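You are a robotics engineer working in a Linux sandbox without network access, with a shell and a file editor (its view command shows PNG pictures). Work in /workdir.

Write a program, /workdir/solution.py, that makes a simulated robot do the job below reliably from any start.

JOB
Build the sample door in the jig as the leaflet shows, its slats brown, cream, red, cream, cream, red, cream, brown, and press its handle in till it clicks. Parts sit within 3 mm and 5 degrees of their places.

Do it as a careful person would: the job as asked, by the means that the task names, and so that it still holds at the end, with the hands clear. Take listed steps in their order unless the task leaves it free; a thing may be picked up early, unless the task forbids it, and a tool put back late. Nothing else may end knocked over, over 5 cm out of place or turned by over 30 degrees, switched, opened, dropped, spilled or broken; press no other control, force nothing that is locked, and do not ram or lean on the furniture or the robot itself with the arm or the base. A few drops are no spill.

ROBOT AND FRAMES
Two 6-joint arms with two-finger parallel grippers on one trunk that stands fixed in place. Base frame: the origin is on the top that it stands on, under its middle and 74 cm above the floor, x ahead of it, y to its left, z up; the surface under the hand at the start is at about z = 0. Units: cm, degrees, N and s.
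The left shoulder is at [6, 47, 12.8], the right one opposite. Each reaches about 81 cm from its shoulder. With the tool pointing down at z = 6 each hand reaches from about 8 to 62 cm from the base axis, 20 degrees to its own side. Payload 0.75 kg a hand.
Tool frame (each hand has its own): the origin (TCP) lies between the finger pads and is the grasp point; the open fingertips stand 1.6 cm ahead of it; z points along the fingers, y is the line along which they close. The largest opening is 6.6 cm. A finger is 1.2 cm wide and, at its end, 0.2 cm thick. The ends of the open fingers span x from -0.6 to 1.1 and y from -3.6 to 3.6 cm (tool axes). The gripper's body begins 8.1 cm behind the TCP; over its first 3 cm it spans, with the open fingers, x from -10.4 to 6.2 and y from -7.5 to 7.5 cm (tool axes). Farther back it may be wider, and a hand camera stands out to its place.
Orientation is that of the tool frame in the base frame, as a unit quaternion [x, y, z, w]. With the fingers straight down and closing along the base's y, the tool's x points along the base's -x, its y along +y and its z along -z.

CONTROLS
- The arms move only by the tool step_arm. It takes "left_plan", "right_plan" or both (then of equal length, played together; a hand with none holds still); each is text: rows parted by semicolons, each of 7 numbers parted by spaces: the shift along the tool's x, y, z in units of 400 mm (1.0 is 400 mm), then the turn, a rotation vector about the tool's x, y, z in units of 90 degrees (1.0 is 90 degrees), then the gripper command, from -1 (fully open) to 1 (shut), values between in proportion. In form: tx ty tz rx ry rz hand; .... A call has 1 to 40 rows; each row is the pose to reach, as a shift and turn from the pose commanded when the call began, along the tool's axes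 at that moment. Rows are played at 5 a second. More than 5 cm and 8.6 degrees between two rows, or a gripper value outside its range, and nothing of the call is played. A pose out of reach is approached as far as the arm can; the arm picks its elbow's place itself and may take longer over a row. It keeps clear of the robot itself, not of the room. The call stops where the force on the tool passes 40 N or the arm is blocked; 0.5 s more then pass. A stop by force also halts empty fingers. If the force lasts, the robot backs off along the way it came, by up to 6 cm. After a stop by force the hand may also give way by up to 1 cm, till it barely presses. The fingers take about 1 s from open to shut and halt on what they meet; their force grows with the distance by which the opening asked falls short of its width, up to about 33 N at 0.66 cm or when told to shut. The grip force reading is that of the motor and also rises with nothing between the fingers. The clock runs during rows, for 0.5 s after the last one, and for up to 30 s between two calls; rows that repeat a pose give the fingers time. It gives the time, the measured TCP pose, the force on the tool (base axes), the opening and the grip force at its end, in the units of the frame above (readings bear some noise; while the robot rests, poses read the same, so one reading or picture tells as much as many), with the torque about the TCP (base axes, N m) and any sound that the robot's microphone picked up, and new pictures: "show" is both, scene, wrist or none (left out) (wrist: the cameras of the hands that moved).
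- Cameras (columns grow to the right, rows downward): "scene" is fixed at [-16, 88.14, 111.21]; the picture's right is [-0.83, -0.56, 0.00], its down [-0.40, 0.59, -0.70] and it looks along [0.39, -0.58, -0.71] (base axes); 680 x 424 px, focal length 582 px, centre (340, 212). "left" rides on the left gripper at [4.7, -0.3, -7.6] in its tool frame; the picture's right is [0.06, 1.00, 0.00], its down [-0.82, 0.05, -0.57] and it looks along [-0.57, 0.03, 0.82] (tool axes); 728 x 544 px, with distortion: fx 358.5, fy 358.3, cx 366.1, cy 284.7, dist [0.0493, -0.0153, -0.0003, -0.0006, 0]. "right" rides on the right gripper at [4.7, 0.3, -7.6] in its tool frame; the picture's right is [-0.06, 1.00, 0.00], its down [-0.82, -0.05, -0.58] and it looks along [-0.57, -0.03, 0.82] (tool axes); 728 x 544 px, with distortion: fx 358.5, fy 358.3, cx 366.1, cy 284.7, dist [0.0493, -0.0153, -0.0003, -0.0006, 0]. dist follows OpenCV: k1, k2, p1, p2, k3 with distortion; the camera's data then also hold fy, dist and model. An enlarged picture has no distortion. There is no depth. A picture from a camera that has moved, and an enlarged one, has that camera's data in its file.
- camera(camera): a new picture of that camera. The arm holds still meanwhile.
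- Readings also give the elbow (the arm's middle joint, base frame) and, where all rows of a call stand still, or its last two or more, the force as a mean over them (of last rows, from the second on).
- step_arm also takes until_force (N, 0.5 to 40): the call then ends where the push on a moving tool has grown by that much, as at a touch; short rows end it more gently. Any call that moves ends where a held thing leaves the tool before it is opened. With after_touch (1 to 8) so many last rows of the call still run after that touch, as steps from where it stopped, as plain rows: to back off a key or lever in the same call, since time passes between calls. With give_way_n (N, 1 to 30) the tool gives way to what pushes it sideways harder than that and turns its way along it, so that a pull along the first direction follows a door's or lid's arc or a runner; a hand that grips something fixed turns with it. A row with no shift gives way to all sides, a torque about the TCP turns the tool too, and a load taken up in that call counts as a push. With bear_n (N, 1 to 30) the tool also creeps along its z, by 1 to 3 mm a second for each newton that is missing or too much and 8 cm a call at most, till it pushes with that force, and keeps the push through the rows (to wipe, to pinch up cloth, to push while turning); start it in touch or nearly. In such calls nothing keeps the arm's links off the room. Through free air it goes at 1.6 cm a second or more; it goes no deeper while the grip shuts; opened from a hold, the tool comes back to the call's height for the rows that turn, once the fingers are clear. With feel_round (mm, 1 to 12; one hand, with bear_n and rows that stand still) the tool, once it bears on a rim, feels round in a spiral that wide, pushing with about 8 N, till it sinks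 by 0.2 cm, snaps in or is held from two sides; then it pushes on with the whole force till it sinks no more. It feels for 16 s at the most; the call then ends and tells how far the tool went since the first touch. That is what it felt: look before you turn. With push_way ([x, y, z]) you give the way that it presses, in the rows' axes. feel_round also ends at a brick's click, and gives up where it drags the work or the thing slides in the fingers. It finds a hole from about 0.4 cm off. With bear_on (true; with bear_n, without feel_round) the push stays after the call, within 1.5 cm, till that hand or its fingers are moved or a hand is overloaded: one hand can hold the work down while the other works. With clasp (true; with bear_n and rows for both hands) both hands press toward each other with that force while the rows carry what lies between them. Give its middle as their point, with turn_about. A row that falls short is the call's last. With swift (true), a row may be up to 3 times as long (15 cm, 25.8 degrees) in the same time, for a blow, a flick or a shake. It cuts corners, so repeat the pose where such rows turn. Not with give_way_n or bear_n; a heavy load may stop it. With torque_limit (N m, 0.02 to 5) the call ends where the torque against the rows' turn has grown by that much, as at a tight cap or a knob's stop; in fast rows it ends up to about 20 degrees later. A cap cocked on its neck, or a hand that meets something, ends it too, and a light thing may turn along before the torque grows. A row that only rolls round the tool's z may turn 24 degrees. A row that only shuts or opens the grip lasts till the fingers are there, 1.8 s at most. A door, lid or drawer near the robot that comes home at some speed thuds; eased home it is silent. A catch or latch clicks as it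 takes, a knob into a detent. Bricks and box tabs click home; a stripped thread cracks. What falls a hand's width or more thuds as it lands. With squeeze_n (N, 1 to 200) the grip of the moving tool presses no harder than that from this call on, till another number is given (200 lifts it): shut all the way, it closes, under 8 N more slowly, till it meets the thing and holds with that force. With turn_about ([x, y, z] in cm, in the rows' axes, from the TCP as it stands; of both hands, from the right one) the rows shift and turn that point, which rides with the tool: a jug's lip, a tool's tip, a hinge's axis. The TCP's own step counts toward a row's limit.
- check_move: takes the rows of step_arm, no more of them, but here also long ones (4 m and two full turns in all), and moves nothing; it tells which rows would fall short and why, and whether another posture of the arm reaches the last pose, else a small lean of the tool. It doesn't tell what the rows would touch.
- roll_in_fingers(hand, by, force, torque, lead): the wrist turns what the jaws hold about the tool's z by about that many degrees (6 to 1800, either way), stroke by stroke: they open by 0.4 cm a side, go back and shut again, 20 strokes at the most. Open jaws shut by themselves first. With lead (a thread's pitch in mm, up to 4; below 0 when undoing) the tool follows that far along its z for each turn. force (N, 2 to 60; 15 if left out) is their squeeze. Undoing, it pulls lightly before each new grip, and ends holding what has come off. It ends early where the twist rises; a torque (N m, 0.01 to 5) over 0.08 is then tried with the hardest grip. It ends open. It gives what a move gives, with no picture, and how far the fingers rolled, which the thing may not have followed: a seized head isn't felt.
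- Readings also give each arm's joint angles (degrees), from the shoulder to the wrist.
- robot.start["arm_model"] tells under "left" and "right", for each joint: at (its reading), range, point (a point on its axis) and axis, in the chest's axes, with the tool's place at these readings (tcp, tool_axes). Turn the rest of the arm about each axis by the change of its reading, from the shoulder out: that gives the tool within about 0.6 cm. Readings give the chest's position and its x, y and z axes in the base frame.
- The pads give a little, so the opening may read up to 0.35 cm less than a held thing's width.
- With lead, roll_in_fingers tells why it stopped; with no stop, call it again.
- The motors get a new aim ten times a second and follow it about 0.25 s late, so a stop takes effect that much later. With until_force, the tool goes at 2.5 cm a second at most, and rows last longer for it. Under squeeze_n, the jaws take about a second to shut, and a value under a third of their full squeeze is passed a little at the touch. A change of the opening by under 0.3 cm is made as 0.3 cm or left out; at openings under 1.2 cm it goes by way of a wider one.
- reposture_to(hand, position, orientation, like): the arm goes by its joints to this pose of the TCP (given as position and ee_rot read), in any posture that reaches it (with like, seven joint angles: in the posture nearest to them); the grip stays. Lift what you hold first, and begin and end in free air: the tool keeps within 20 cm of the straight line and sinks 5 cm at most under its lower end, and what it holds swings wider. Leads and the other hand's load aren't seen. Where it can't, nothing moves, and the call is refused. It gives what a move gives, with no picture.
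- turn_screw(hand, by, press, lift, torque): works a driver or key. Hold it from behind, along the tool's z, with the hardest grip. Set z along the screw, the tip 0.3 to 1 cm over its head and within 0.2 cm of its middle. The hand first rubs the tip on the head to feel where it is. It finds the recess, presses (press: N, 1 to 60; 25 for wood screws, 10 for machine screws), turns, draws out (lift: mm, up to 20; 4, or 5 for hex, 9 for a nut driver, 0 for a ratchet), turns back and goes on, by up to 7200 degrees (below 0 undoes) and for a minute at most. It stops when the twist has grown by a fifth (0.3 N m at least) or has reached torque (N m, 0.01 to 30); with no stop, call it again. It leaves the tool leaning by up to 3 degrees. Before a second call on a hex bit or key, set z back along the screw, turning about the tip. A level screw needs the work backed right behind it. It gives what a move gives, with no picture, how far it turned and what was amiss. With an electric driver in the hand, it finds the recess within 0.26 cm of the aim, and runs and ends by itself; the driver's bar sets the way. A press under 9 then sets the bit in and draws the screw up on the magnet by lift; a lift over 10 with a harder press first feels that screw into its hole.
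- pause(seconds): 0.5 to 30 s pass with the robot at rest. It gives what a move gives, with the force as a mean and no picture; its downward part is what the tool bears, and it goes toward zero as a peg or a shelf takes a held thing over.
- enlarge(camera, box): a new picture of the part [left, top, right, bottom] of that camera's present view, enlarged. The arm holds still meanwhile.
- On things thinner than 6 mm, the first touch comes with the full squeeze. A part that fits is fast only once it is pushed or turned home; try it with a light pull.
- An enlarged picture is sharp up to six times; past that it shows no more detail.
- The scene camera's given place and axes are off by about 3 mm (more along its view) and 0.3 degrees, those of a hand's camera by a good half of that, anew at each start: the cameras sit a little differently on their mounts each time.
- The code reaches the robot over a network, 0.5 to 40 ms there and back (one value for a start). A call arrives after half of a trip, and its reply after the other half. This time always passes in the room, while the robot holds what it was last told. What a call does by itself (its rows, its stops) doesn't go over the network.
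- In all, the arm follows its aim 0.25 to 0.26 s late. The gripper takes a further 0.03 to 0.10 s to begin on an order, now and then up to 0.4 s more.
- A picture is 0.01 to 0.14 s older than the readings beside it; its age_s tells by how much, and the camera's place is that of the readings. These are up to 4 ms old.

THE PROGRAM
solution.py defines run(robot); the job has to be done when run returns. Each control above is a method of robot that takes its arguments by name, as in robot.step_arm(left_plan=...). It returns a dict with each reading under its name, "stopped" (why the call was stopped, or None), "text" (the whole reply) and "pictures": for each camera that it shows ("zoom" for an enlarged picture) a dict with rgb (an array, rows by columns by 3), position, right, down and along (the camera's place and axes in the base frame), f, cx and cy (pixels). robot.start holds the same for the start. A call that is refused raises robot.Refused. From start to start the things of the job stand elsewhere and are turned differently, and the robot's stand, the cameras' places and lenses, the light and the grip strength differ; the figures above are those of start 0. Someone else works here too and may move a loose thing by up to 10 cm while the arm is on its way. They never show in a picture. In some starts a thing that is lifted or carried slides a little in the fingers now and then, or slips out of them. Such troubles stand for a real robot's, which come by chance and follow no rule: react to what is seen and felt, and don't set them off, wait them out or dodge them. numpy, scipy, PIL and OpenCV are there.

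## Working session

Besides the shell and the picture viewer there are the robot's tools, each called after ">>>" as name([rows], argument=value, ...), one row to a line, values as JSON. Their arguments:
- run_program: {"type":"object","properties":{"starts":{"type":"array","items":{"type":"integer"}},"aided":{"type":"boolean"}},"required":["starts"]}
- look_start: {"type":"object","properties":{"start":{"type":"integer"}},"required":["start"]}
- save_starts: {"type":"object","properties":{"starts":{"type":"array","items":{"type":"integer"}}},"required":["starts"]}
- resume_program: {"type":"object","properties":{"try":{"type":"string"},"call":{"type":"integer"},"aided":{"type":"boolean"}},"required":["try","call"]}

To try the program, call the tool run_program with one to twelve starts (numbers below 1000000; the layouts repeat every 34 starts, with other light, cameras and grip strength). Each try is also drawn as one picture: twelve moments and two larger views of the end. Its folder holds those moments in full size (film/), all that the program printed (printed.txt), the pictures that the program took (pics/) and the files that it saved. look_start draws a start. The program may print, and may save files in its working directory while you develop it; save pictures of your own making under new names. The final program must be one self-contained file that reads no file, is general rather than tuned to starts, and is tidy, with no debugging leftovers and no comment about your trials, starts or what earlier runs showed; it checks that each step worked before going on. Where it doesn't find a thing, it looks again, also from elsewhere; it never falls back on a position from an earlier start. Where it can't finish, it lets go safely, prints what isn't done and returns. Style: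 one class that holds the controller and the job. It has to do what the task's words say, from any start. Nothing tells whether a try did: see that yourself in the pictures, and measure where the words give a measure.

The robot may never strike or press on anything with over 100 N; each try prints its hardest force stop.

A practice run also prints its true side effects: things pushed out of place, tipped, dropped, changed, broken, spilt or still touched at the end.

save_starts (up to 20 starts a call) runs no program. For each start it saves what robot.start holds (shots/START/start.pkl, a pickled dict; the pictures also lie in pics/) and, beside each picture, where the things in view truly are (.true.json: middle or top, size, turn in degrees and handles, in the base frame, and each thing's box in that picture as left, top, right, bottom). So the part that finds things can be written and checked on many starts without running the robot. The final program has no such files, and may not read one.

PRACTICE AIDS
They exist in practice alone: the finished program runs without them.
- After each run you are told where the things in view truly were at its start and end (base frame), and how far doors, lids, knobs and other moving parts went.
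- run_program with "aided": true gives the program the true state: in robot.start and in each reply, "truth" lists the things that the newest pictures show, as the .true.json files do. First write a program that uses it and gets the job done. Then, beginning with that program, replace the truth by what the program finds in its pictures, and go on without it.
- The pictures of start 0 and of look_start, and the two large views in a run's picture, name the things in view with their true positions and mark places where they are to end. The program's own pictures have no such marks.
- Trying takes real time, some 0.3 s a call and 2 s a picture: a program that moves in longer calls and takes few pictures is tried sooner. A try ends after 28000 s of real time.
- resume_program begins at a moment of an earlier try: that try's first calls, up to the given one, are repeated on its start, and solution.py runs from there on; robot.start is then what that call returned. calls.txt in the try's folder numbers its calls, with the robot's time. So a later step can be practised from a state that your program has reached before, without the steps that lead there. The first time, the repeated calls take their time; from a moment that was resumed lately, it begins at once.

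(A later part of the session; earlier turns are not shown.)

```bash
cd /workdir; ls; ls dev src runs; wc -l src/*.py; cat solution.py; cat dev/harness.py; cat dev/build.py
```

```text
dev
dump.py
pics
runs
shots
solution.py
src
start0
dev:
__pycache__
an1.pkl
an1.py
an2.py
an3.py
an4.py
an5.py
ba.py
ba3.pkl
base.py
bp.py
build.py
cal.py
cal2.pkl
cal2.py
ck.py
edit.py
fake.py
feas.py
forces.py
grip.py
harness.py
jig0.py
kin.py
lay.pkl
lay.py
lg.sh
mont.py
ov.py
plot.py
rd.py
show.py
sm.sh
sol_main.py
src_016
src_020
src_023
src_026
src_029
t1.py
t2.py
t3.py
t4.py
t5.py
t6.py
t7.py
t8.py
t_col.py
t_det.py
t_door.py
t_fit.py
t_handle.py
t_handle2.py
t_plan.py
t_replay.py
t_stray.py
vis.py

runs:
003_start3
004_start3
005_start3
006_start3
007_start3
008_start3
009_start3
010_start0
010_start6
011_start22
011_start23
011_start3
012_start3
012_start40
013_start3
014_start3
015_start0
015_start23
015_start30
015_start5
016_start23
016_start3
017_start23
018_start3
019_start3
020_start34
020_start35
020_start36
020_start37
020_start38
020_start39
021_start34
022_start34
023_start41
023_start42
023_start43
023_start44
023_start45
023_start46
023_start47
023_start48
023_start49
023_start50
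023_start51
023_start52
024_start0
025_start48
026_start53
026_start54
026_start55
026_start56
026_start58
026_start59
026_start60
026_start61
026_start62
026_start63
026_start75
026_start80
027_start55
028_start55
029_start57
029_start64
029_start65
029_start66
029_start67
029_start69

src:
a_geometry.py
b_vision.py
c_control.py
d_survey.py
e_grasp.py
f_take.py
g_seat.py
   398 src/a_geometry.py
   354 src/b_vision.py
   401 src/c_control.py
   209 src/d_survey.py
   174 src/e_grasp.py
   214 src/f_take.py
   367 src/g_seat.py
  2117 total
import sys; sys.path.insert(0,'/workdir/dev')
from harness import *
M=build.load()
def run(robot): main(M,robot,drop=0.45)
import sys,os,time,pickle,builtins,traceback,numpy as np
sys.path.insert(0,'/workdir/dev')
import build
np.set_printoptions(suppress=True,linewidth=220,precision=2)
class Wrap:
    def __init__(s,robot):
        s._r=robot; s.start=robot.start; s.Refused=robot.Refused; s.n=0; s.calls=[]; s.truth=robot.start.get('truth'); s.time=0; s.real=0
    def __getattr__(s,name):
        f=getattr(s._r,name)
        def call(**k):
            t=time.time(); r=f(**k); s.n+=1; s.real+=time.time()-t; s.time=r.get('time_s',s.time)
            if r.get('truth'): s.truth=r['truth']
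            s.calls.append((s.n,name,k,{a:b for a,b in r.items() if a!='pictures'})); return r
        return call
LOG=None
def log(*a):
    global LOG
    LOG=LOG or open('dev.txt','w'); builtins.print(*a,file=LOG,flush=True)
def truth_things(w):
    t=w.truth
    return t['things'] if isinstance(t,dict) else t
def parts_from_truth(M,things):
    out=[]; fx=[]
    for t in things:
        n=t['name']; x,y,z=t['centre']; T=M.shift(x,y,0)@M.turn('z',t['yaw'])
        if n=='leaflet':
            fx=[(T@M.turn('z',180)@M.shift(0,9.6,0)@M.turn('x',27),M.box(21.5,(-15,0.2),(0,30))),(np.eye(4),M.box((x+10,100),100,(0,100)))]; continue
        kind='slat' if 'slat' in n else 'slotted rail' if 'slotted' in n else 'rail' if 'rail' in n else 'stile' if 'stile' in n else 'handle'
        sh=M.SHAPES[kind]
        T=T@M.shift(0,0,sh.half[2]) if kind not in('stile','handle') else T@M.shift(0,0,.95)@M.turn('z',90)@M.turn('x',-90) if kind=='stile' else T@M.shift(0,0,.68)@M.turn('x',92)
        out.append(M.Record(kind=kind,wood=n.split()[0] if kind=='slat' else 'brass' if kind=='handle' else 'oak',shape=sh,pose=T))
    return out,fx
def places(M,jig):
    out=[('stile','oak',jig@M.turn('z',a)@M.shift(M.POCKET_MIDDLE,0,12.82)@M.turn('y',-90)) for a in(0,180)]; z=3.
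    for k,w in[('rail','oak')]+[('slat',w) for w in'walnut maple cherry maple'.split()]+[('rail','oak')]+[('slat',w) for w in'maple cherry maple walnut'.split()]+[('slotted rail','oak')]:
        h=M.SHAPES[k].half[2]; out.append((k,w,jig@M.shift(0,0,z+h))); z+=2*h
    return out+[('handle','brass',jig@M.shift(0,0,z+1.05))]
import cv2,show
def instrument(M,w):
    """logs fits and steps"""
    fit=M.fit_edges; M.NFIT=0; os.makedirs('fits',exist_ok=True)
    def fit_edges(views,bodies,others,freedoms,*a,**k):
        M.NFIT+=1; tones=[v.tone for v in views]
        if M.SAVE:
            big=[{k:v.__dict__.pop(k) for k in('tone','tints','edges','free') if k in v.__dict__} for v in views]
            blob=pickle.dumps((views,bodies,others,freedoms))
            for v,t in zip(views,big): v.__dict__.update(t)
        t=time.time(); r=fit(views,bodies,others,freedoms,*a,**k)
        log(f'  fit {M.NFIT} call {w.n}',' '.join(f'{b.shown:.0f}:{b.found:.2f}' for b in bodies),'|',' '.join(str(f.step) for f in freedoms[:M.NSTEP]),'%.1fs'%(time.time()-t))
        fresh=M.LASTFIT!=w.n; M.LASTFIT=w.n
        if M.SAVE and fresh and bodies[0].found<0.8 and bodies[0].shown>0: open(f'fits/{M.NFIT:03d}.pkl','wb').write(blob)
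        if M.SAVE and (fresh or bodies[0].found>0.6): cv2.imwrite(f'fits/{M.NFIT:03d}.jpg',np.hstack([cv2.resize(show.overlay(M,v,bodies,others),(728,544)) for v in views]))
        return r
    M.fit_edges=fit_edges; M.SAVE=True; M.NSTEP=3; M.LASTFIT=-1
    def wrap(name,after=None):
        f=getattr(M.DoorBuilder,name)
        def g(s,*a,**k):
            if not after: log(name,[x if isinstance(x,str) else getattr(x,'kind','') for x in a if isinstance(x,str) or hasattr(x,'kind')],'call',w.n,'t',w.time,'real',round(w.real))
            n=w.n; r=f(s,*a,**k)
            if after: after(s,r,w.n-n,*a)
            return r
        setattr(M.DoorBuilder,name,g)
    for n in('inspect','examine','pick','hand_over','watch','confirm','press','put_down','finish','straighten','square','step_aside'): wrap(n)
    M.DoorBuilder.trace=lambda s,*a: log('  trace',*[np.round(x,2) if isinstance(x,(float,list,np.ndarray)) else x for x in a])
    M.print=lambda *a: (log('PRINT',*a),builtins.print(*a))
    wrap('sight_built',lambda s,r,n,*a: log('  heights',r))
    adv=M.DoorBuilder.advance
    def advance(s):
        checkpoint(s,w,str(w.n),quiet=True); log('STEP',len(s.built),s.holder(),'call',w.n,'t',w.time)
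        if s.confirmed>=getattr(M,'STOP',99): raise RuntimeError('enough')
        adv(s)
    M.DoorBuilder.advance=advance
    def settled(s,r,n,h,tool,*a): d,an=M.apart(s.tool(h),tool); log(f'  settle {h[0]} {r:.2f} n={n} {d:.2f} {an:.2f}')
    wrap('settle',settled)
    wrap('grip',lambda s,r,n,h,o: log(f'  grip {h[0]} {o:.1f} -> {s.width(h)} F {s.reading[h+"_grip_force"]} n={n}'))
    def sent(s,r,n,h,*a):
        if not r: log('  STOP',h,'call',w.n,s.read_joints(h).round(),s.tool(h)[:3,3].round(),s.reading['stopped'],[l for l in s.reading['text'].split('\n') if l and not l.startswith(('left_','right_','chest','time','stops so far')) and 'joints allow a turn' not in l])
        else:
            l=[l for l in s.reading['text'].split('\n') if l and not l.startswith(('left_','right_','chest','time','stops so far')) and 'joints allow a turn' not in l]
            if l: log('  note',l)
    wrap('send',sent)
def checkpoint(d,w,name,extra=None,quiet=False):
    st={k:v for k,v in d.__dict__.items() if k not in('robot','reading','probe','start','survey')}; pickle.dump((st,extra,w.n),open(f'ck_{name}.pkl','wb'))
    if not quiet: log('CHECKPOINT',name,'call',w.n)
def restore(d,path):
    st,extra,n=pickle.load(open(path,'rb')); d.__dict__.update(st); return extra
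def true_parts(M,st):
    import json
    return parts_from_truth(M,json.load(open(f'/workdir/shots/{st%34}/pics/000_scene.true.json'))['things'])[0]
def compare(M,d,T):
    out=[]; used=set(); E=[]
    for t in T:
        stuff={'walnut':'brown','maple':'cream','cherry':'red'}.get(t.wood,t.wood)
        p=min(d.loose,key=lambda p:M.length(p.pose[:2,3]-t.pose[:2,3]),default=None); e=p.pose[:2,3]-t.pose[:2,3] if p else np.array([99,99])
        if M.length(e)>4: out.append(f'MISSED {t.kind} {stuff} {t.pose[:2,3]}'); continue
        used.add(id(p)); E.append([*e,p.rank])
        if (p.kind,p.stuff)!=(t.kind,stuff): out.append(f'WRONG {t.kind} {stuff} as {p.kind} {p.stuff} {t.pose[:2,3]} r{p.rank:.2f}')
        elif p.kind in('stile','handle') and p.pose[:3,2]@t.pose[:3,2]<0: out.append(f'FLIP {p.kind}')
    out+=[f'EXTRA {p.kind} {p.stuff} {p.pose[:2,3]} r{p.rank:.2f}' for p in d.loose if id(p) not in used]
    E=np.array(E).reshape(-1,3); m=np.median(E[:,:2],0)
    return f'offset {m} worst {M.length(E[:,:2]-m).max(initial=0):.1f} minrank {E[:,2].min(initial=9):.2f} '+'; '.join(out)
def keep_views(M):
    f=M.DoorBuilder.take_picture; V=[]
    def g(s,*a,**k):
        v=f(s,*a,**k); V.append(M.Record(**{a:b for a,b in v.__dict__.items() if a!='tone'})); return v
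    M.DoorBuilder.take_picture=g; return V
def droppy(M,w,st,p):
    rnd=np.random.default_rng(st+int(time.time())%1000*1000); play,note,follow=M.DoorBuilder.play,M.DoorBuilder.note_hold,M.DoorBuilder.follow; S={'left':None,'n':set()}
    def note_hold(s,hand,part,*a):
        note(s,hand,part,*a); step=len(s.built)
        S['left']=rnd.uniform(3,45) if step not in S['n'] and rnd.random()<p*(1 if part.kind=='slat' else 1.6) else None
    def f(s,hand,way):
        S['on']=True
        try: return follow(s,hand,way)
        finally: S['on']=False
    def g(s,hand,joints):
        arm=s.arms[hand]
        if not(S.get('on') and arm.held and S['left']): return play(s,hand,joints)
        P=np.vstack([s.tool(hand)[:3,3],M.link_poses(s.shoulder(hand),joints)[2][:,:3,3]]); c=np.cumsum(M.length(np.diff(P,axis=0)))
        if c[-1]<S['left']: S['left']-=c[-1]; return play(s,hand,joints)
        k=int(np.searchsorted(c,S['left']))+1; S['left']=None; S['n'].add(len(s.built))
        play(s,hand,joints[:k]); T=s.tool(hand)@arm.held.grasp
        log('  DROP',arm.held.kind,'call',w.n,T[:3,3].round(),T[:3,0].round(1),'jig',s.jig.pose[:2,3].round())
        s.grip(hand,6.6); s.send(hand,[arm.aim]*3)
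        if abs(s.tool(hand)[2,1])>.75: s.send(hand,[arm.aim@M.shift(0,0,-2.5)]*3)
        s.grip(hand,0); return False
    M.DoorBuilder.play,M.DoorBuilder.note_hold,M.DoorBuilder.follow=g,note_hold,f
def main(M,robot,resume=None,save=True,tweak=None,drop=0):
    w=Wrap(robot); instrument(M,w); M.SAVE=save; st=int(os.getcwd().split('start')[-1].split('_')[0])
    if drop: droppy(M,w,st,drop)
    try:
        if resume:
            ck=pickle.load(open(f'/workdir/runs/{resume[0]}/ck_{resume[1]}.pkl','rb')); d=M.DoorBuilder.__new__(M.DoorBuilder); d.__dict__.update(ck[0]); d.robot=w; d.reading=robot.start; w.n=ck[2]; d.survey=lambda:None
            upgrade(M,d)
            if tweak: tweak(d)
        else:
            d=M.DoorBuilder(w); sv=d.survey
            def survey(): sv(); log('SURVEY',w.time,d.jig.pose[:2,3],compare(M,d,true_parts(M,st)),list(d.fixtures))
            d.survey=survey
        d.build()
    except Exception: log(traceback.format_exc())
    log('end',w.time,round(w.real)); pickle.dump(w.calls,open('calls.pkl','wb'))
def upgrade(M,d):
    for t in d.things()+[a.held for a in d.arms.values() if a.held]: t.shape=M.SHAPES[t.kind]
    d.__dict__.setdefault('confirmed',len(d.built)); d.__dict__.setdefault('clicked',False); d.__dict__.setdefault('surveyed',True); d.__dict__.setdefault('failed_grasps',[])
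    d.disturbed=bool(d.disturbed)
    for t in d.things()+[a.held for a in d.arms.values() if a.held]: t.__dict__.setdefault('examined',False)
    for a in d.arms.values():
        if a.held:
            a.held.__dict__.setdefault('in_hand',a.held.grasp); a.held.hold.__dict__.setdefault('margin',1); a.held.hold.__dict__.setdefault('middle',M.grasps_for(a.held.kind)[0].middle)
import glob,sys,types
def source(): return ''.join(open(f).read() for f in sorted(glob.glob('/workdir/src/*.py')))
def load(text=None):
    M=types.ModuleType('door'); sys.modules['door']=M; text=text or source()
    import linecache; linecache.cache['door.py']=(len(text),None,text.splitlines(True),'door.py')
    exec(compile(text,'door.py','exec'),M.__dict__); return M
```

```bash
cd /workdir; cat src/a_geometry.py
```

```text
"""Builds the slatted sample door in its jig and presses its handle in.

Lengths are in cm and angles in degrees. A pose is a 4 x 4 matrix; most helpers also take stacks of them.
A part's own frame lies in its middle, with x along it, y through its thickness and z across its height.
"""
import itertools
from collections import Counter
from contextlib import suppress
from functools import cache
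from types import SimpleNamespace as Record

import cv2
import numpy as np
from scipy.linalg import block_diag
from scipy.ndimage import maximum_filter
from scipy.spatial.transform import Rotation


# ---------------------------------------------------------------- geometry

def shift(x, y, z):
    T = np.tile(np.eye(4), np.broadcast(x, y, z).shape + (1, 1))
    T[..., 0, 3], T[..., 1, 3], T[..., 2, 3] = x, y, z
    return T


def turn(axis, angle):
    """A turn about the axis "x", "y" or "z"."""
    i, j = {"x": (1, 2), "y": (2, 0), "z": (0, 1)}[axis]
    angle = np.radians(angle)
    T = np.tile(np.eye(4), angle.shape + (1, 1))
    T[..., i, i] = T[..., j, j] = np.cos(angle)
    T[..., j, i], T[..., i, j] = np.sin(angle), -np.sin(angle)
    return T


def pose_of(step):
    """The pose of six numbers: a shift and a rotation vector."""
    step = np.array(step, float)
    T = shift(step[..., 0], step[..., 1], step[..., 2])
    turns = Rotation.from_rotvec(step[..., 3:].reshape(-1, 3), degrees=True).as_matrix()
    T[..., :3, :3] = turns.reshape(T[..., :3, :3].shape)
    return T


def step_of(T):
    turns = Rotation.from_matrix(T[..., :3, :3].reshape(-1, 3, 3)).as_rotvec(degrees=True)
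    return np.concatenate([T[..., :3, 3], turns.reshape(T[..., :3, 3].shape)], -1)


def frame(position, axes):
    T = shift(*position)
    T[:3, :3] = Rotation.from_matrix(np.column_stack(axes)).as_matrix()
    return T


def inverse(T):
    return np.linalg.inv(T)


def carry(T, points):
    return np.asarray(points, float) @ np.swapaxes(T[..., :3, :3], -1, -2) + T[..., None, :3, 3]


def length(vectors):
    return np.linalg.norm(vectors, axis=-1)


def among(thing, things):
    return any(thing is other for other in things)


def unit(vectors):
    return vectors / np.maximum(length(vectors), 1e-9)[..., None]


def heading_of(vectors):
    return np.degrees(np.arctan2(vectors[..., 1], vectors[..., 0]))


def footing(pose):
    """The level frame on the bench right under a pose."""
    return shift(*pose[:2, 3], 0) @ turn("z", heading_of(pose[:3, 0]))


def apart(A, B):
    """The distance and the angle between two poses."""
    step = step_of(inverse(A) @ B)
    return length(step[..., :3]), length(step[..., 3:])


def between(A, B, shares):
    return A @ pose_of(np.multiply.outer(shares, step_of(inverse(A) @ B)))


def box(x, y, z):
    """A box as its low and high corner; a single number stands for the span from minus to plus that."""
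    return np.array([sorted(s) if np.ndim(s) else (-s, s) for s in (x, y, z)], float).T


def mirrored(boxes, axis):
    boxes = np.array(boxes).reshape(-1, 2, 3)
    return np.concatenate([boxes, np.sort(boxes * (1 - 2 * np.eye(3)["xyz".index(axis)]), axis=1)])


def corners(bounds):
    return np.array(list(itertools.product(*bounds.T)))


def spheres_in(boxes):
    """Spheres (x, y, z, radius) that roughly fill these boxes."""
    spheres = []
    for low, high in boxes:
        radius = (high - low).min() / 2
        spans = [np.linspace(a + radius, b - radius, 1 + int(np.ceil((b - a - 2.2 * radius) / max(1.5 * radius, 0.9))))
                 for a, b in zip(low, high)]
        spheres += [(*centre, 1.15 * radius) for centre in itertools.product(*spans)]
    return np.array(spheres)


def edge_sites(boxes, spacing):
    """Short pieces of the edges of a union of boxes: middle, half span, outward direction and edge number."""
    cuts = [np.unique(np.r_[boxes[:, :, k].ravel().round(4), -1e3, 1e3]) for k in range(3)]
    cells = np.stack(np.meshgrid(*[(c[1:] + c[:-1]) / 2 for c in cuts], indexing="ij"), -1)[..., None, :]
    filled = ((cells > boxes[:, 0]) & (cells < boxes[:, 1])).all(-1).any(-1)
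    sites = []
    for a, b, c in ((0, 1, 2), (1, 2, 0), (2, 0, 1)):
        grid = filled.transpose(a, b, c)
        for j, k in np.ndindex(grid.shape[1] - 1, grid.shape[2] - 1):
            first = 0
            for around, run in itertools.groupby(map(tuple, grid[:, j:j + 2, k:k + 2].reshape(-1, 4))):
                last = first + len(list(run))
                start, span, first = cuts[a][first], cuts[a][last] - cuts[a][first], last
                if sum(around) % 2 == 0 or span < 0.25:
                    continue
                count, edge = int(np.ceil(span / spacing)), len(sites)
                for n in range(count):
                    site = np.zeros((3, 3))
                    site[0, [a, b, c]] = start + span * (n + 0.5) / count, cuts[b][j + 1], cuts[c][k + 1]
                    site[1, a] = 0.36 * span / count
                    site[2, [b, c]] = np.array(around) @ [(1, 1), (1, -1), (-1, 1), (-1, -1)]
                    site[0] -= site[2] * BEVEL * (sum(around) == 1)
                    sites.append((*site.ravel(), edge, sum(around)))
    sites = np.array(sites)
    return Record(middle=sites[:, :3], half=sites[:, 3:6], out=sites[:, 6:9], edge=sites[:, 9].astype(int),
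                  convex=sites[:, 10] == 1)


def top_spots(boxes, up, count=48):
    """Points spread over what shows of a union of boxes from the side up."""
    low, high, axis = boxes[:, 0].min(0), boxes[:, 1].max(0), np.argmax(np.abs(up))
    spots = low + (high - low) * (np.arange(4 * count)[:, None] * (0.618034, 0.754878, 0.56984) % 1)
    over = np.delete((spots[:, None] > boxes[:, 0] + 0.2) & (spots[:, None] < boxes[:, 1] - 0.2), axis, -1).all(-1)
    spots[:, axis] = up[axis] * np.where(over, (up[axis] * boxes[:, :, axis]).max(1), -np.inf).max(1)
    return spots[over.any(1)][:count]


def shape(*groups, flips="", spacing=1.5, hollow=0.0):
    """A rigid shape made of boxes.

    flips names the axes about which half a turn leaves it as it is; hollow is half the length of a slot in its top.
    """
    boxes = np.concatenate([np.reshape(group, (-1, 2, 3)) for group in groups])
    bounds = np.array([boxes[:, 0].min(0), boxes[:, 1].max(0)])
    tops = {up: top_spots(boxes, up) for up in ((0, 0, 1), (0, 0, -1), (0, 1, 0), (0, -1, 0))}
    return Record(boxes=boxes, bounds=bounds, half=bounds[1], sites=edge_sites(boxes, spacing), hollow=hollow,
                  spheres=spheres_in([bounds]), tops={up: spots for up, spots in tops.items() if len(spots)},
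                  flips=np.array([np.eye(4)] + [turn(axis, 180) for axis in flips]))


def top_of(model, pose):
    return model.tops[max(model.tops, key=lambda up: pose[2, :3] @ up)]


def solids(pairs):
    """Packs pairs of a pose and its boxes for tests on all the boxes at once."""
    pairs = [(T, np.reshape(boxes, (-1, 2, 3))) for T, boxes in pairs]
    boxes = np.concatenate([boxes for _, boxes in pairs])
    poses = np.concatenate([np.tile(T, (len(boxes), 1, 1)) for T, boxes in pairs]) @ shift(*boxes.mean(1).T)
    half = (boxes[:, 1] - boxes[:, 0]) / 2
    return Record(into=inverse(poses)[:, :3].astype(np.float32), half=half.astype(np.float32),
                  middle=poses[:, :3, 3], reach=np.einsum("mij,mj->mi", abs(poses[:, :3, :3]), half))


def into_solids(packed, points, chosen=slice(None)):
    """The points in the frame of each box, as (axis, box, point)."""
    into = packed.into[chosen].transpose(1, 0, 2)
    return into[..., :3] @ points.T.astype(np.float32) + into[..., 3:]


def gap_to(packed, centres, radii, limit=6.0):
    """For each row of spheres, its least distance from the boxes, up to the limit."""
    points, pad = centres.reshape(-1, 3), radii.max() + limit
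    near = ((packed.middle + packed.reach > points.min(0) - pad)
            & (packed.middle - packed.reach < points.max(0) + pad)).all(1)
    beyond = np.maximum(abs(into_solids(packed, points, near)) - packed.half[near].T[..., None], 0)
    gaps = np.sqrt((beyond * beyond).sum(0).min(0, initial=1e4)).reshape(centres.shape[:-1]) - radii
    return np.minimum(gaps.min(-1), limit)


def hidden(packed, points, eye):
    """Which points have a box between them and the eye."""
    start, end = into_solids(packed, points), into_solids(packed, eye[None])
    way = np.where(abs(end - start) < 1e-6, 1e-6, end - start)
    middle, span = -start / way, packed.half.T[..., None] / abs(way)
    enter, leave = (middle - span).max(0), (middle + span).min(0)
    return ((leave > np.maximum(enter, 0)) & (enter < 1) & (leave < 1)).any(0)


# ---------------------------------------------------------------- the job

BEVEL = 0.015
SHAPES = {
    "slat": shape(box(7.44, 0.65, 0.8), box(8.25, 0.3, 0.8), flips="xyz"),
    "rail": shape(box(7.46, 0.95, 1.5), box(8.25, 0.3, 1.5), flips="xyz"),
    "slotted rail": shape(box(7.46, 0.95, (-1.5, 0.3)), mirrored(box(7.46, (0.18, 0.95), 1.5), "y"),
                          mirrored([box((3.03, 7.46), 0.95, 1.5), box((3.03, 8.25), 0.3, 1.5)], "x"),
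                          flips="z", hollow=3),
    "stile": shape(box(12, 0.95, (-1.6, 0.72)), mirrored(box(12, (0.35, 0.95), 1.6), "y"), flips="z", hollow=12),
    "handle": shape(box(4.2, 0.57, (0.9, 2.02)), box(4.0, 0.69, (-1.14, -0.87)), box(3.0, 0.15, (-2.05, -1.0)),
                    mirrored(box((2.4, 3.2), 0.1, 1.0), "x"), flips="z", spacing=1.0),
    "stand": shape(mirrored(box(5, (0.25, 1.8), (0, 1.15)), "y"), mirrored(box((3.1, 5), 1.8, (0, 1.15)), "x"), flips="z"),
    "jig": shape(box(15, 4.95, (0, 0.82)), box(7.47, 3, (0, 3)), mirrored(box(13.5, (1.005, 3), (0, 3)), "y"),
                 mirrored([box((10.76, 13.5), 3, (0, 3)), box((10.76, 13), 2.15, (0, 6.85)),
                           *mirrored(box((9.15, 13), (1.005, 2.15), (0, 6.85)), "y")], "x"), spacing=2.0),
    "leaflet": shape(box(21, (0, 0.2), (0, 29.7)), spacing=3.0),
}
# How each thing may lie on the bench; the parts come in the first way and may fall into the others.
RESTS = {
    "slat": [shift(0, 0, 0.8), shift(0, 0, 0.65) @ turn("x", 90)],
    "rail": [shift(0, 0, 1.5), shift(0, 0, 0.95) @ turn("x", 90)],
    "slotted rail": [shift(0, 0, 1.5), shift(0, 0, 0.95) @ turn("x", 90), shift(0, 0, 1.5) @ turn("x", 180)],
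    "stile": [shift(0, 0, 0.95) @ turn("x", 90), shift(0, 0, 1.6), shift(0, 0, 1.6) @ turn("x", 180)],
    "handle": [shift(0, 0, 0.67) @ turn("x", 92)],
    "stand": [np.eye(4)],
    "jig": [np.eye(4)],
    "leaflet": [turn("x", -27)],
}
# How a fallen part may rest on other things: by how much its lower end is raised, and its tilt.
POSTURES = ((0, 0), (0, 6), (0, 13), (0, 22), (1.3, 0), (3, 0), (1.3, 10))
SLATS = ("brown", "cream", "red", "cream", "cream", "red", "cream", "brown")
STEPS = ([("stile", "oak")] * 2 + [("rail", "oak")] + [("slat", stuff) for stuff in SLATS[:4]] + [("rail", "oak")]
         + [("slat", stuff) for stuff in SLATS[4:]] + [("slotted rail", "oak"), ("handle", "brass")])
JIG_HULL = np.concatenate([[box(16.5, 4.95, (0, 0.9)), box(13.5, 3, (0, 3))],
                           mirrored(box((9.15, 13), 2.15, (0, 6.85)), "x")])
POCKET_MIDDLE, POCKET_FLOOR, POCKET_TOP, DECK, DOOR_TOP, HANDLE_RISE = 9.115, 0.82, 6.85, 3.0, 24.82, 1.15
LEDGES = (POCKET_FLOOR, SHAPES["stand"].half[2], DECK)
DOOR_HULL = box(12.2, 2.5, (0, DOOR_TOP + 1.5))
# How a part enters its opening, in the opening's frame: the corner of its foot that goes first, that corner's key
# poses (along, across, up, pitch, roll), the depth that shows it is in, what a camera must see and what it enlarges.
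ENTRIES = {
    "stile": Record(corner=(1.6, 0.95), depth=0.8, sights=corners(box((-2.4, 4.1), 2.5, (-4, 7))),
                    window=box((-2.4, 4.1), 2.5, (-4, 7)),
                    keys=[(-0.45, -0.25, 0.6, 0, 9), (-0.45, -0.25, -0.13, 0, 9), (-0.45, 0.25, -0.18, 0, 9),
                          (-0.45, 0.25, -0.7, 0, 7), (-0.45, 0.1, -1.3, -1, 3), (-0.45, 0, -1.9, -2, 0)]),
    "rail": Record(corner=(8, 0.3), depth=0.5, sights=np.vstack([corners(b) for b in mirrored(box((7, 11), 1.2, 1.5), "x")]),
                   window=box(11, 1.5, (-2, 4)),
                   keys=[(-0.3, -0.25, 0.5, 2.5, 8), (-0.3, -0.25, -0.15, 2.5, 8), (-0.3, 0.45, -0.45, 2.7, 8),
                         (0.2, 0, -0.5, 2.9, 8), (0.2, -0.25, -0.5, 2.7, 8), (0.2, -0.25, -0.5, 1.25, 8),
                         (0.2, 0.45, -0.6, 0.35, 7), (0, 0, -1.2, 0, 0)]),
    "handle": Record(corner=(3, 0.15), depth=0.25, sights=corners(box(4.5, 1, (0, 3))), window=box(7, 1.5, (-2, 5)),
                     keys=[(-0.5, -0.25, 0.5, 7, 12), (-0.5, -0.25, -0.15, 7, 12), (-0.5, 0.4, -0.35, 7, 12),
                           (-0.5, 0.1, -0.45, 7, 0), (0.35, 0, -0.45, 7, 0), (0.35, 0, -0.55, 0, 0), (-0.05, 0, -0.75, 0, 0)]),
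}


# ---------------------------------------------------------------- the robot

HANDS = ("left", "right")
OTHER = {"left": "right", "right": "left"}
SIDE = {"left": 1, "right": -1}
ELBOW, FOREARM, WRIST = (5.955, 0, 30.0), 30.0, 19.98
JOINT_RANGE = np.array([(-172, -100, 24, -170, 8, -170), (172, 68, 172, 170, 122, 170)])
OPEN = 6.6
UPPER_ARM_BOXES = np.array([box(3.5, 3.5, (-3, 27)), box((-3, 9), 3.5, (24, 33.5))])
FOREARM_BOXES = np.array([box(3, 3, (-3, 33))])
HAND_BOXES = np.array([box(1.8, 7.5, (-10.2, -7.5)), box((-3.8, 1.5), 2.2, (-13.5, -8.7)),
                       box((-11.5, -6.7), 2.2, (-13.8, -9.6)), box((-7, -3), 2.2, (-13.8, -11.5)),
                       box((1.7, 6.2), 1.2, (-9.7, -7.3)), box(3.7, 3.7, (-23, -13.5))])
HAND_KNOBS = np.array([(x, side * y, z, radius) for side in (-1, 1) for x, y, z, radius in (
    (0.6, 3.4, 1.4, 0.3), (0, 4.4, -3, 2.4), (0, 6.1, -8.5, 2.1), (5, 0, -8.5, 1.6), (-9.4, 0, -11.7, 2.6), (0, 0, -18, 4))])
BASE_BOXES = np.array([box(10.5, 10.5, (0, 3)), box((-19, 8.5), 4.5, (0, 8)), box(4.5, 8.5, (0, 8)), box(6.5, 6.5, (0, 8)),
                       box(5, 5, (0, 17))])
FURNITURE = np.concatenate([[box((-30, 6), 6, (0, 6)), box((-40, 4), 4.5, (0, 110))], mirrored(BASE_BOXES + (6, 47, 0), "y")])
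TABLE = box(200, 200, (-50, 0))
UNSEEN_BACK = np.array([box((43, 150), 150, (0, 14)), box((50, 150), 150, (0, 28)), box((60, 150), 150, (0, 150))])


def shoulder_of(hand):
    return shift(6, 47 * SIDE[hand], 12.8)


def link_poses(shoulder, joints):
    """The poses of upper arm, forearm and tool."""
    q = np.moveaxis(joints, -1, 0)
    upper = shoulder @ turn("z", q[0]) @ turn("y", q[1])
    fore = upper @ shift(*ELBOW) @ turn("y", q[2]) @ turn("z", q[3])
    return upper, fore, fore @ shift(0, 0, FOREARM) @ turn("y", q[4]) @ turn("z", q[5]) @ shift(0, 0, WRIST)


def joints_for(shoulder, tool):
    """The joint angles for a tool pose, elbow up; a pose beyond reach gives a stretched arm."""
    tool = inverse(shoulder) @ tool
    x, y, z = np.moveaxis(tool[..., :3, 3] - WRIST * tool[..., :3, 2], -1, 0)
    upper, far, lean = length(ELBOW), np.sqrt(x * x + y * y + z * z), np.arctan2(np.hypot(x, y), z)
    at_shoulder = np.arccos(np.clip((upper ** 2 + far ** 2 - FOREARM ** 2) / (2 * upper * far), -1, 1))
    at_wrist = np.arccos(np.clip((FOREARM ** 2 + far ** 2 - upper ** 2) / (2 * FOREARM * far), -1, 1))
    pan, lift, slope = np.degrees([np.arctan2(y, x), lean - at_shoulder - np.arctan2(ELBOW[0], ELBOW[2]),
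                                   lean + at_wrist])
    rest = turn("y", -slope) @ turn("z", -pan) @ tool
    wrist = np.degrees([np.arctan2(rest[..., 1, 2], rest[..., 0, 2]), np.arccos(np.clip(rest[..., 2, 2], -1, 1)),
                        np.arctan2(rest[..., 2, 1], -rest[..., 2, 0])])
    return np.stack([pan, lift, slope - lift, *wrist], -1)


def gap_to_box(points, bounds):
    return length(points - points.clip(*bounds))


def own_gap(joints):
    """How far the hand stays outside the zones that the robot keeps free around that arm's base and upper arm."""
    upper, _, tool = link_poses(shift(0, 0, 12.8), joints)
    knobs = carry(tool, HAND_KNOBS[:, :3])
    turret = np.hypot(np.maximum(length(knobs[..., :2]) - 6.2, 0), np.maximum(knobs[..., 2] - 4.1, 0)) - 6
    rest = np.minimum(gap_to_box(knobs, box((-13.8, 0), 5.2, 5.9)),
                      gap_to_box(carry(inverse(upper), knobs), box(0, 3, (0, 30)))) - 4.1
    return (np.minimum(turret, rest) - HAND_KNOBS[:, 3]).min(-1)


def load_gap(joints, part):
    """How far a held part stays from the arm that carries it."""
    upper, fore, tool = link_poses(np.eye(4), joints)
    centres, radii = carry(part.grasp, part.shape.spheres[:, :3]), part.shape.spheres[:, 3]
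    return (np.minimum(gap_to_box(carry(inverse(upper) @ tool, centres), UPPER_ARM_BOXES[0]),
                       gap_to_box(carry(inverse(fore) @ tool, centres), FOREARM_BOXES[0])) - radii).min(-1)


def slack(joints):
    """How many degrees the nearest joint is from the end of its range, or the arm from folding onto itself."""
    return np.minimum(np.minimum(joints - JOINT_RANGE[0], JOINT_RANGE[1] - joints).min(-1), 3 * own_gap(joints))


def gravity_load(joints):
    """The rough torque of the arm's own weight on each joint, in N m."""
    upper, fore, tool = link_poses(np.eye(4), joints)
    elbow, wrist = fore[..., :3, 3], tool[..., :3, 3] - WRIST * tool[..., :3, 2]
    hand = 9 * (tool @ [-0.8, 0, -10, 1])[..., :3]
    arm = hand + 7 * (elbow + wrist) / 2
    levers = [0 * hand, arm + 8 * elbow / 2, arm - 16 * elbow, hand - 9 * wrist, hand - 9 * wrist, hand - 9 * wrist]
    axes = [upper[..., :3, 1]] * 3 + [fore[..., :3, 2], fore[..., :3, 1], tool[..., :3, 2]]
    return np.stack([(np.cross(lever, [0, 0, -0.01]) * axis).sum(-1) for lever, axis in zip(levers, axes)], -1)


def finger_boxes(opening):
    """Both tapering fingers and their sliders, as slices."""
    slices = [box((0.1 - 0.424 * b, 1.1 + 0.273 * b), (0, min(0.15 + 0.33 * b, 2)), (1.6 - b, 1.6 - a))
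              for a, b in itertools.pairwise((0, 0.7, 1.5, 2.5, 3.6, 5, 7))] + [box(2.2, (0.5, 2.7), (-8, -5.4))]
    return mirrored(np.array(slices) + (0, opening / 2, 0), "y")


def finger_spheres(opening):
    spheres = []
    for back in (0.2, 0.6, 1.2, 2, 3, 4.2, 5.6, 7, 8.5):
        wide = min(back, 6.6)
        radius, low, high = min(0.12 + 0.17 * back, 1.3), 0.1 - 0.424 * wide, 1.1 + 0.273 * wide
        spheres += [(x, side * (opening / 2 + radius), 1.6 - back, radius * (1 + 0.04 * back))
                    for x in np.linspace(low + radius, high - radius, 3) for side in (-1, 1)]
    return np.array(spheres)


ARM_SPHERES = [spheres_in(boxes) + (0, 0, 0, 0.3) for boxes in (UPPER_ARM_BOXES[1:], FOREARM_BOXES, HAND_BOXES)]

HAND_CORNERS = np.concatenate([corners(bounds) for bounds in HAND_BOXES])
# The roll and skew of the hand against a part that it picks up, in the order in which they are tried.
TWISTS = [[(0, 0)], [(-15, 0), (15, 0)], [(-28, 0), (28, 0)], [(0, -20), (0, 20)], [(0, -38), (0, 38)],
          list(itertools.product((-20, 20), (-35, 35)))]


@cache
def grasps_for(kind):
    """The ways to hold a part, as tool poses in its frame: from which side, at which spot and with what lean.

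    Plans made with these keep a margin, since a part never comes to lie in the hand quite as planned.
    """
    grasps, handle = [], kind == "handle"
    half, middle = (np.array([4.2, 0.6, 0.6]), shift(0, 0, 1.45)) if handle else (SHAPES[kind].half, np.eye(4))
    packed, hand = solids([(np.eye(4), SHAPES[kind].bounds)]), ARM_SPHERES[2]
    for side in range(4):
        spots = {"stile": range(-8, 9, 2), "handle": [(-3, 0, 3), (-1, 0, 1), (), (-1, 0, 1)][side]}.get(
            kind, (-5, -4, -3, -1, 0, 1, 3, 4, 5))
        width, depth = 2 * half[1 + side % 2], min(half[2 - side % 2] - 0.22, 0.75)
        for spot, lean, flip in itertools.product(spots, (-45, -35, -25, -12, 0, 12, 25, 35, 45), (0, 180)):
            pose = (middle @ turn("x", 90 * side) @ shift(spot, 0, -depth) @ turn("y", lean)
                    @ shift(-0.5 * np.sign(lean), 0, 0) @ turn("x", 180) @ turn("z", flip) @ shift(-0.6, 0, -1.6))
            if gap_to(packed, carry(pose, hand[:, :3]), hand[:, 3]) > 0.3:
                grasps.append(Record(pose=pose, middle=middle, side=side, spot=spot, lean=lean, width=width,
                                     spare=1.1 if handle and side % 2 else 2.3, margin=1))
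    return grasps
```

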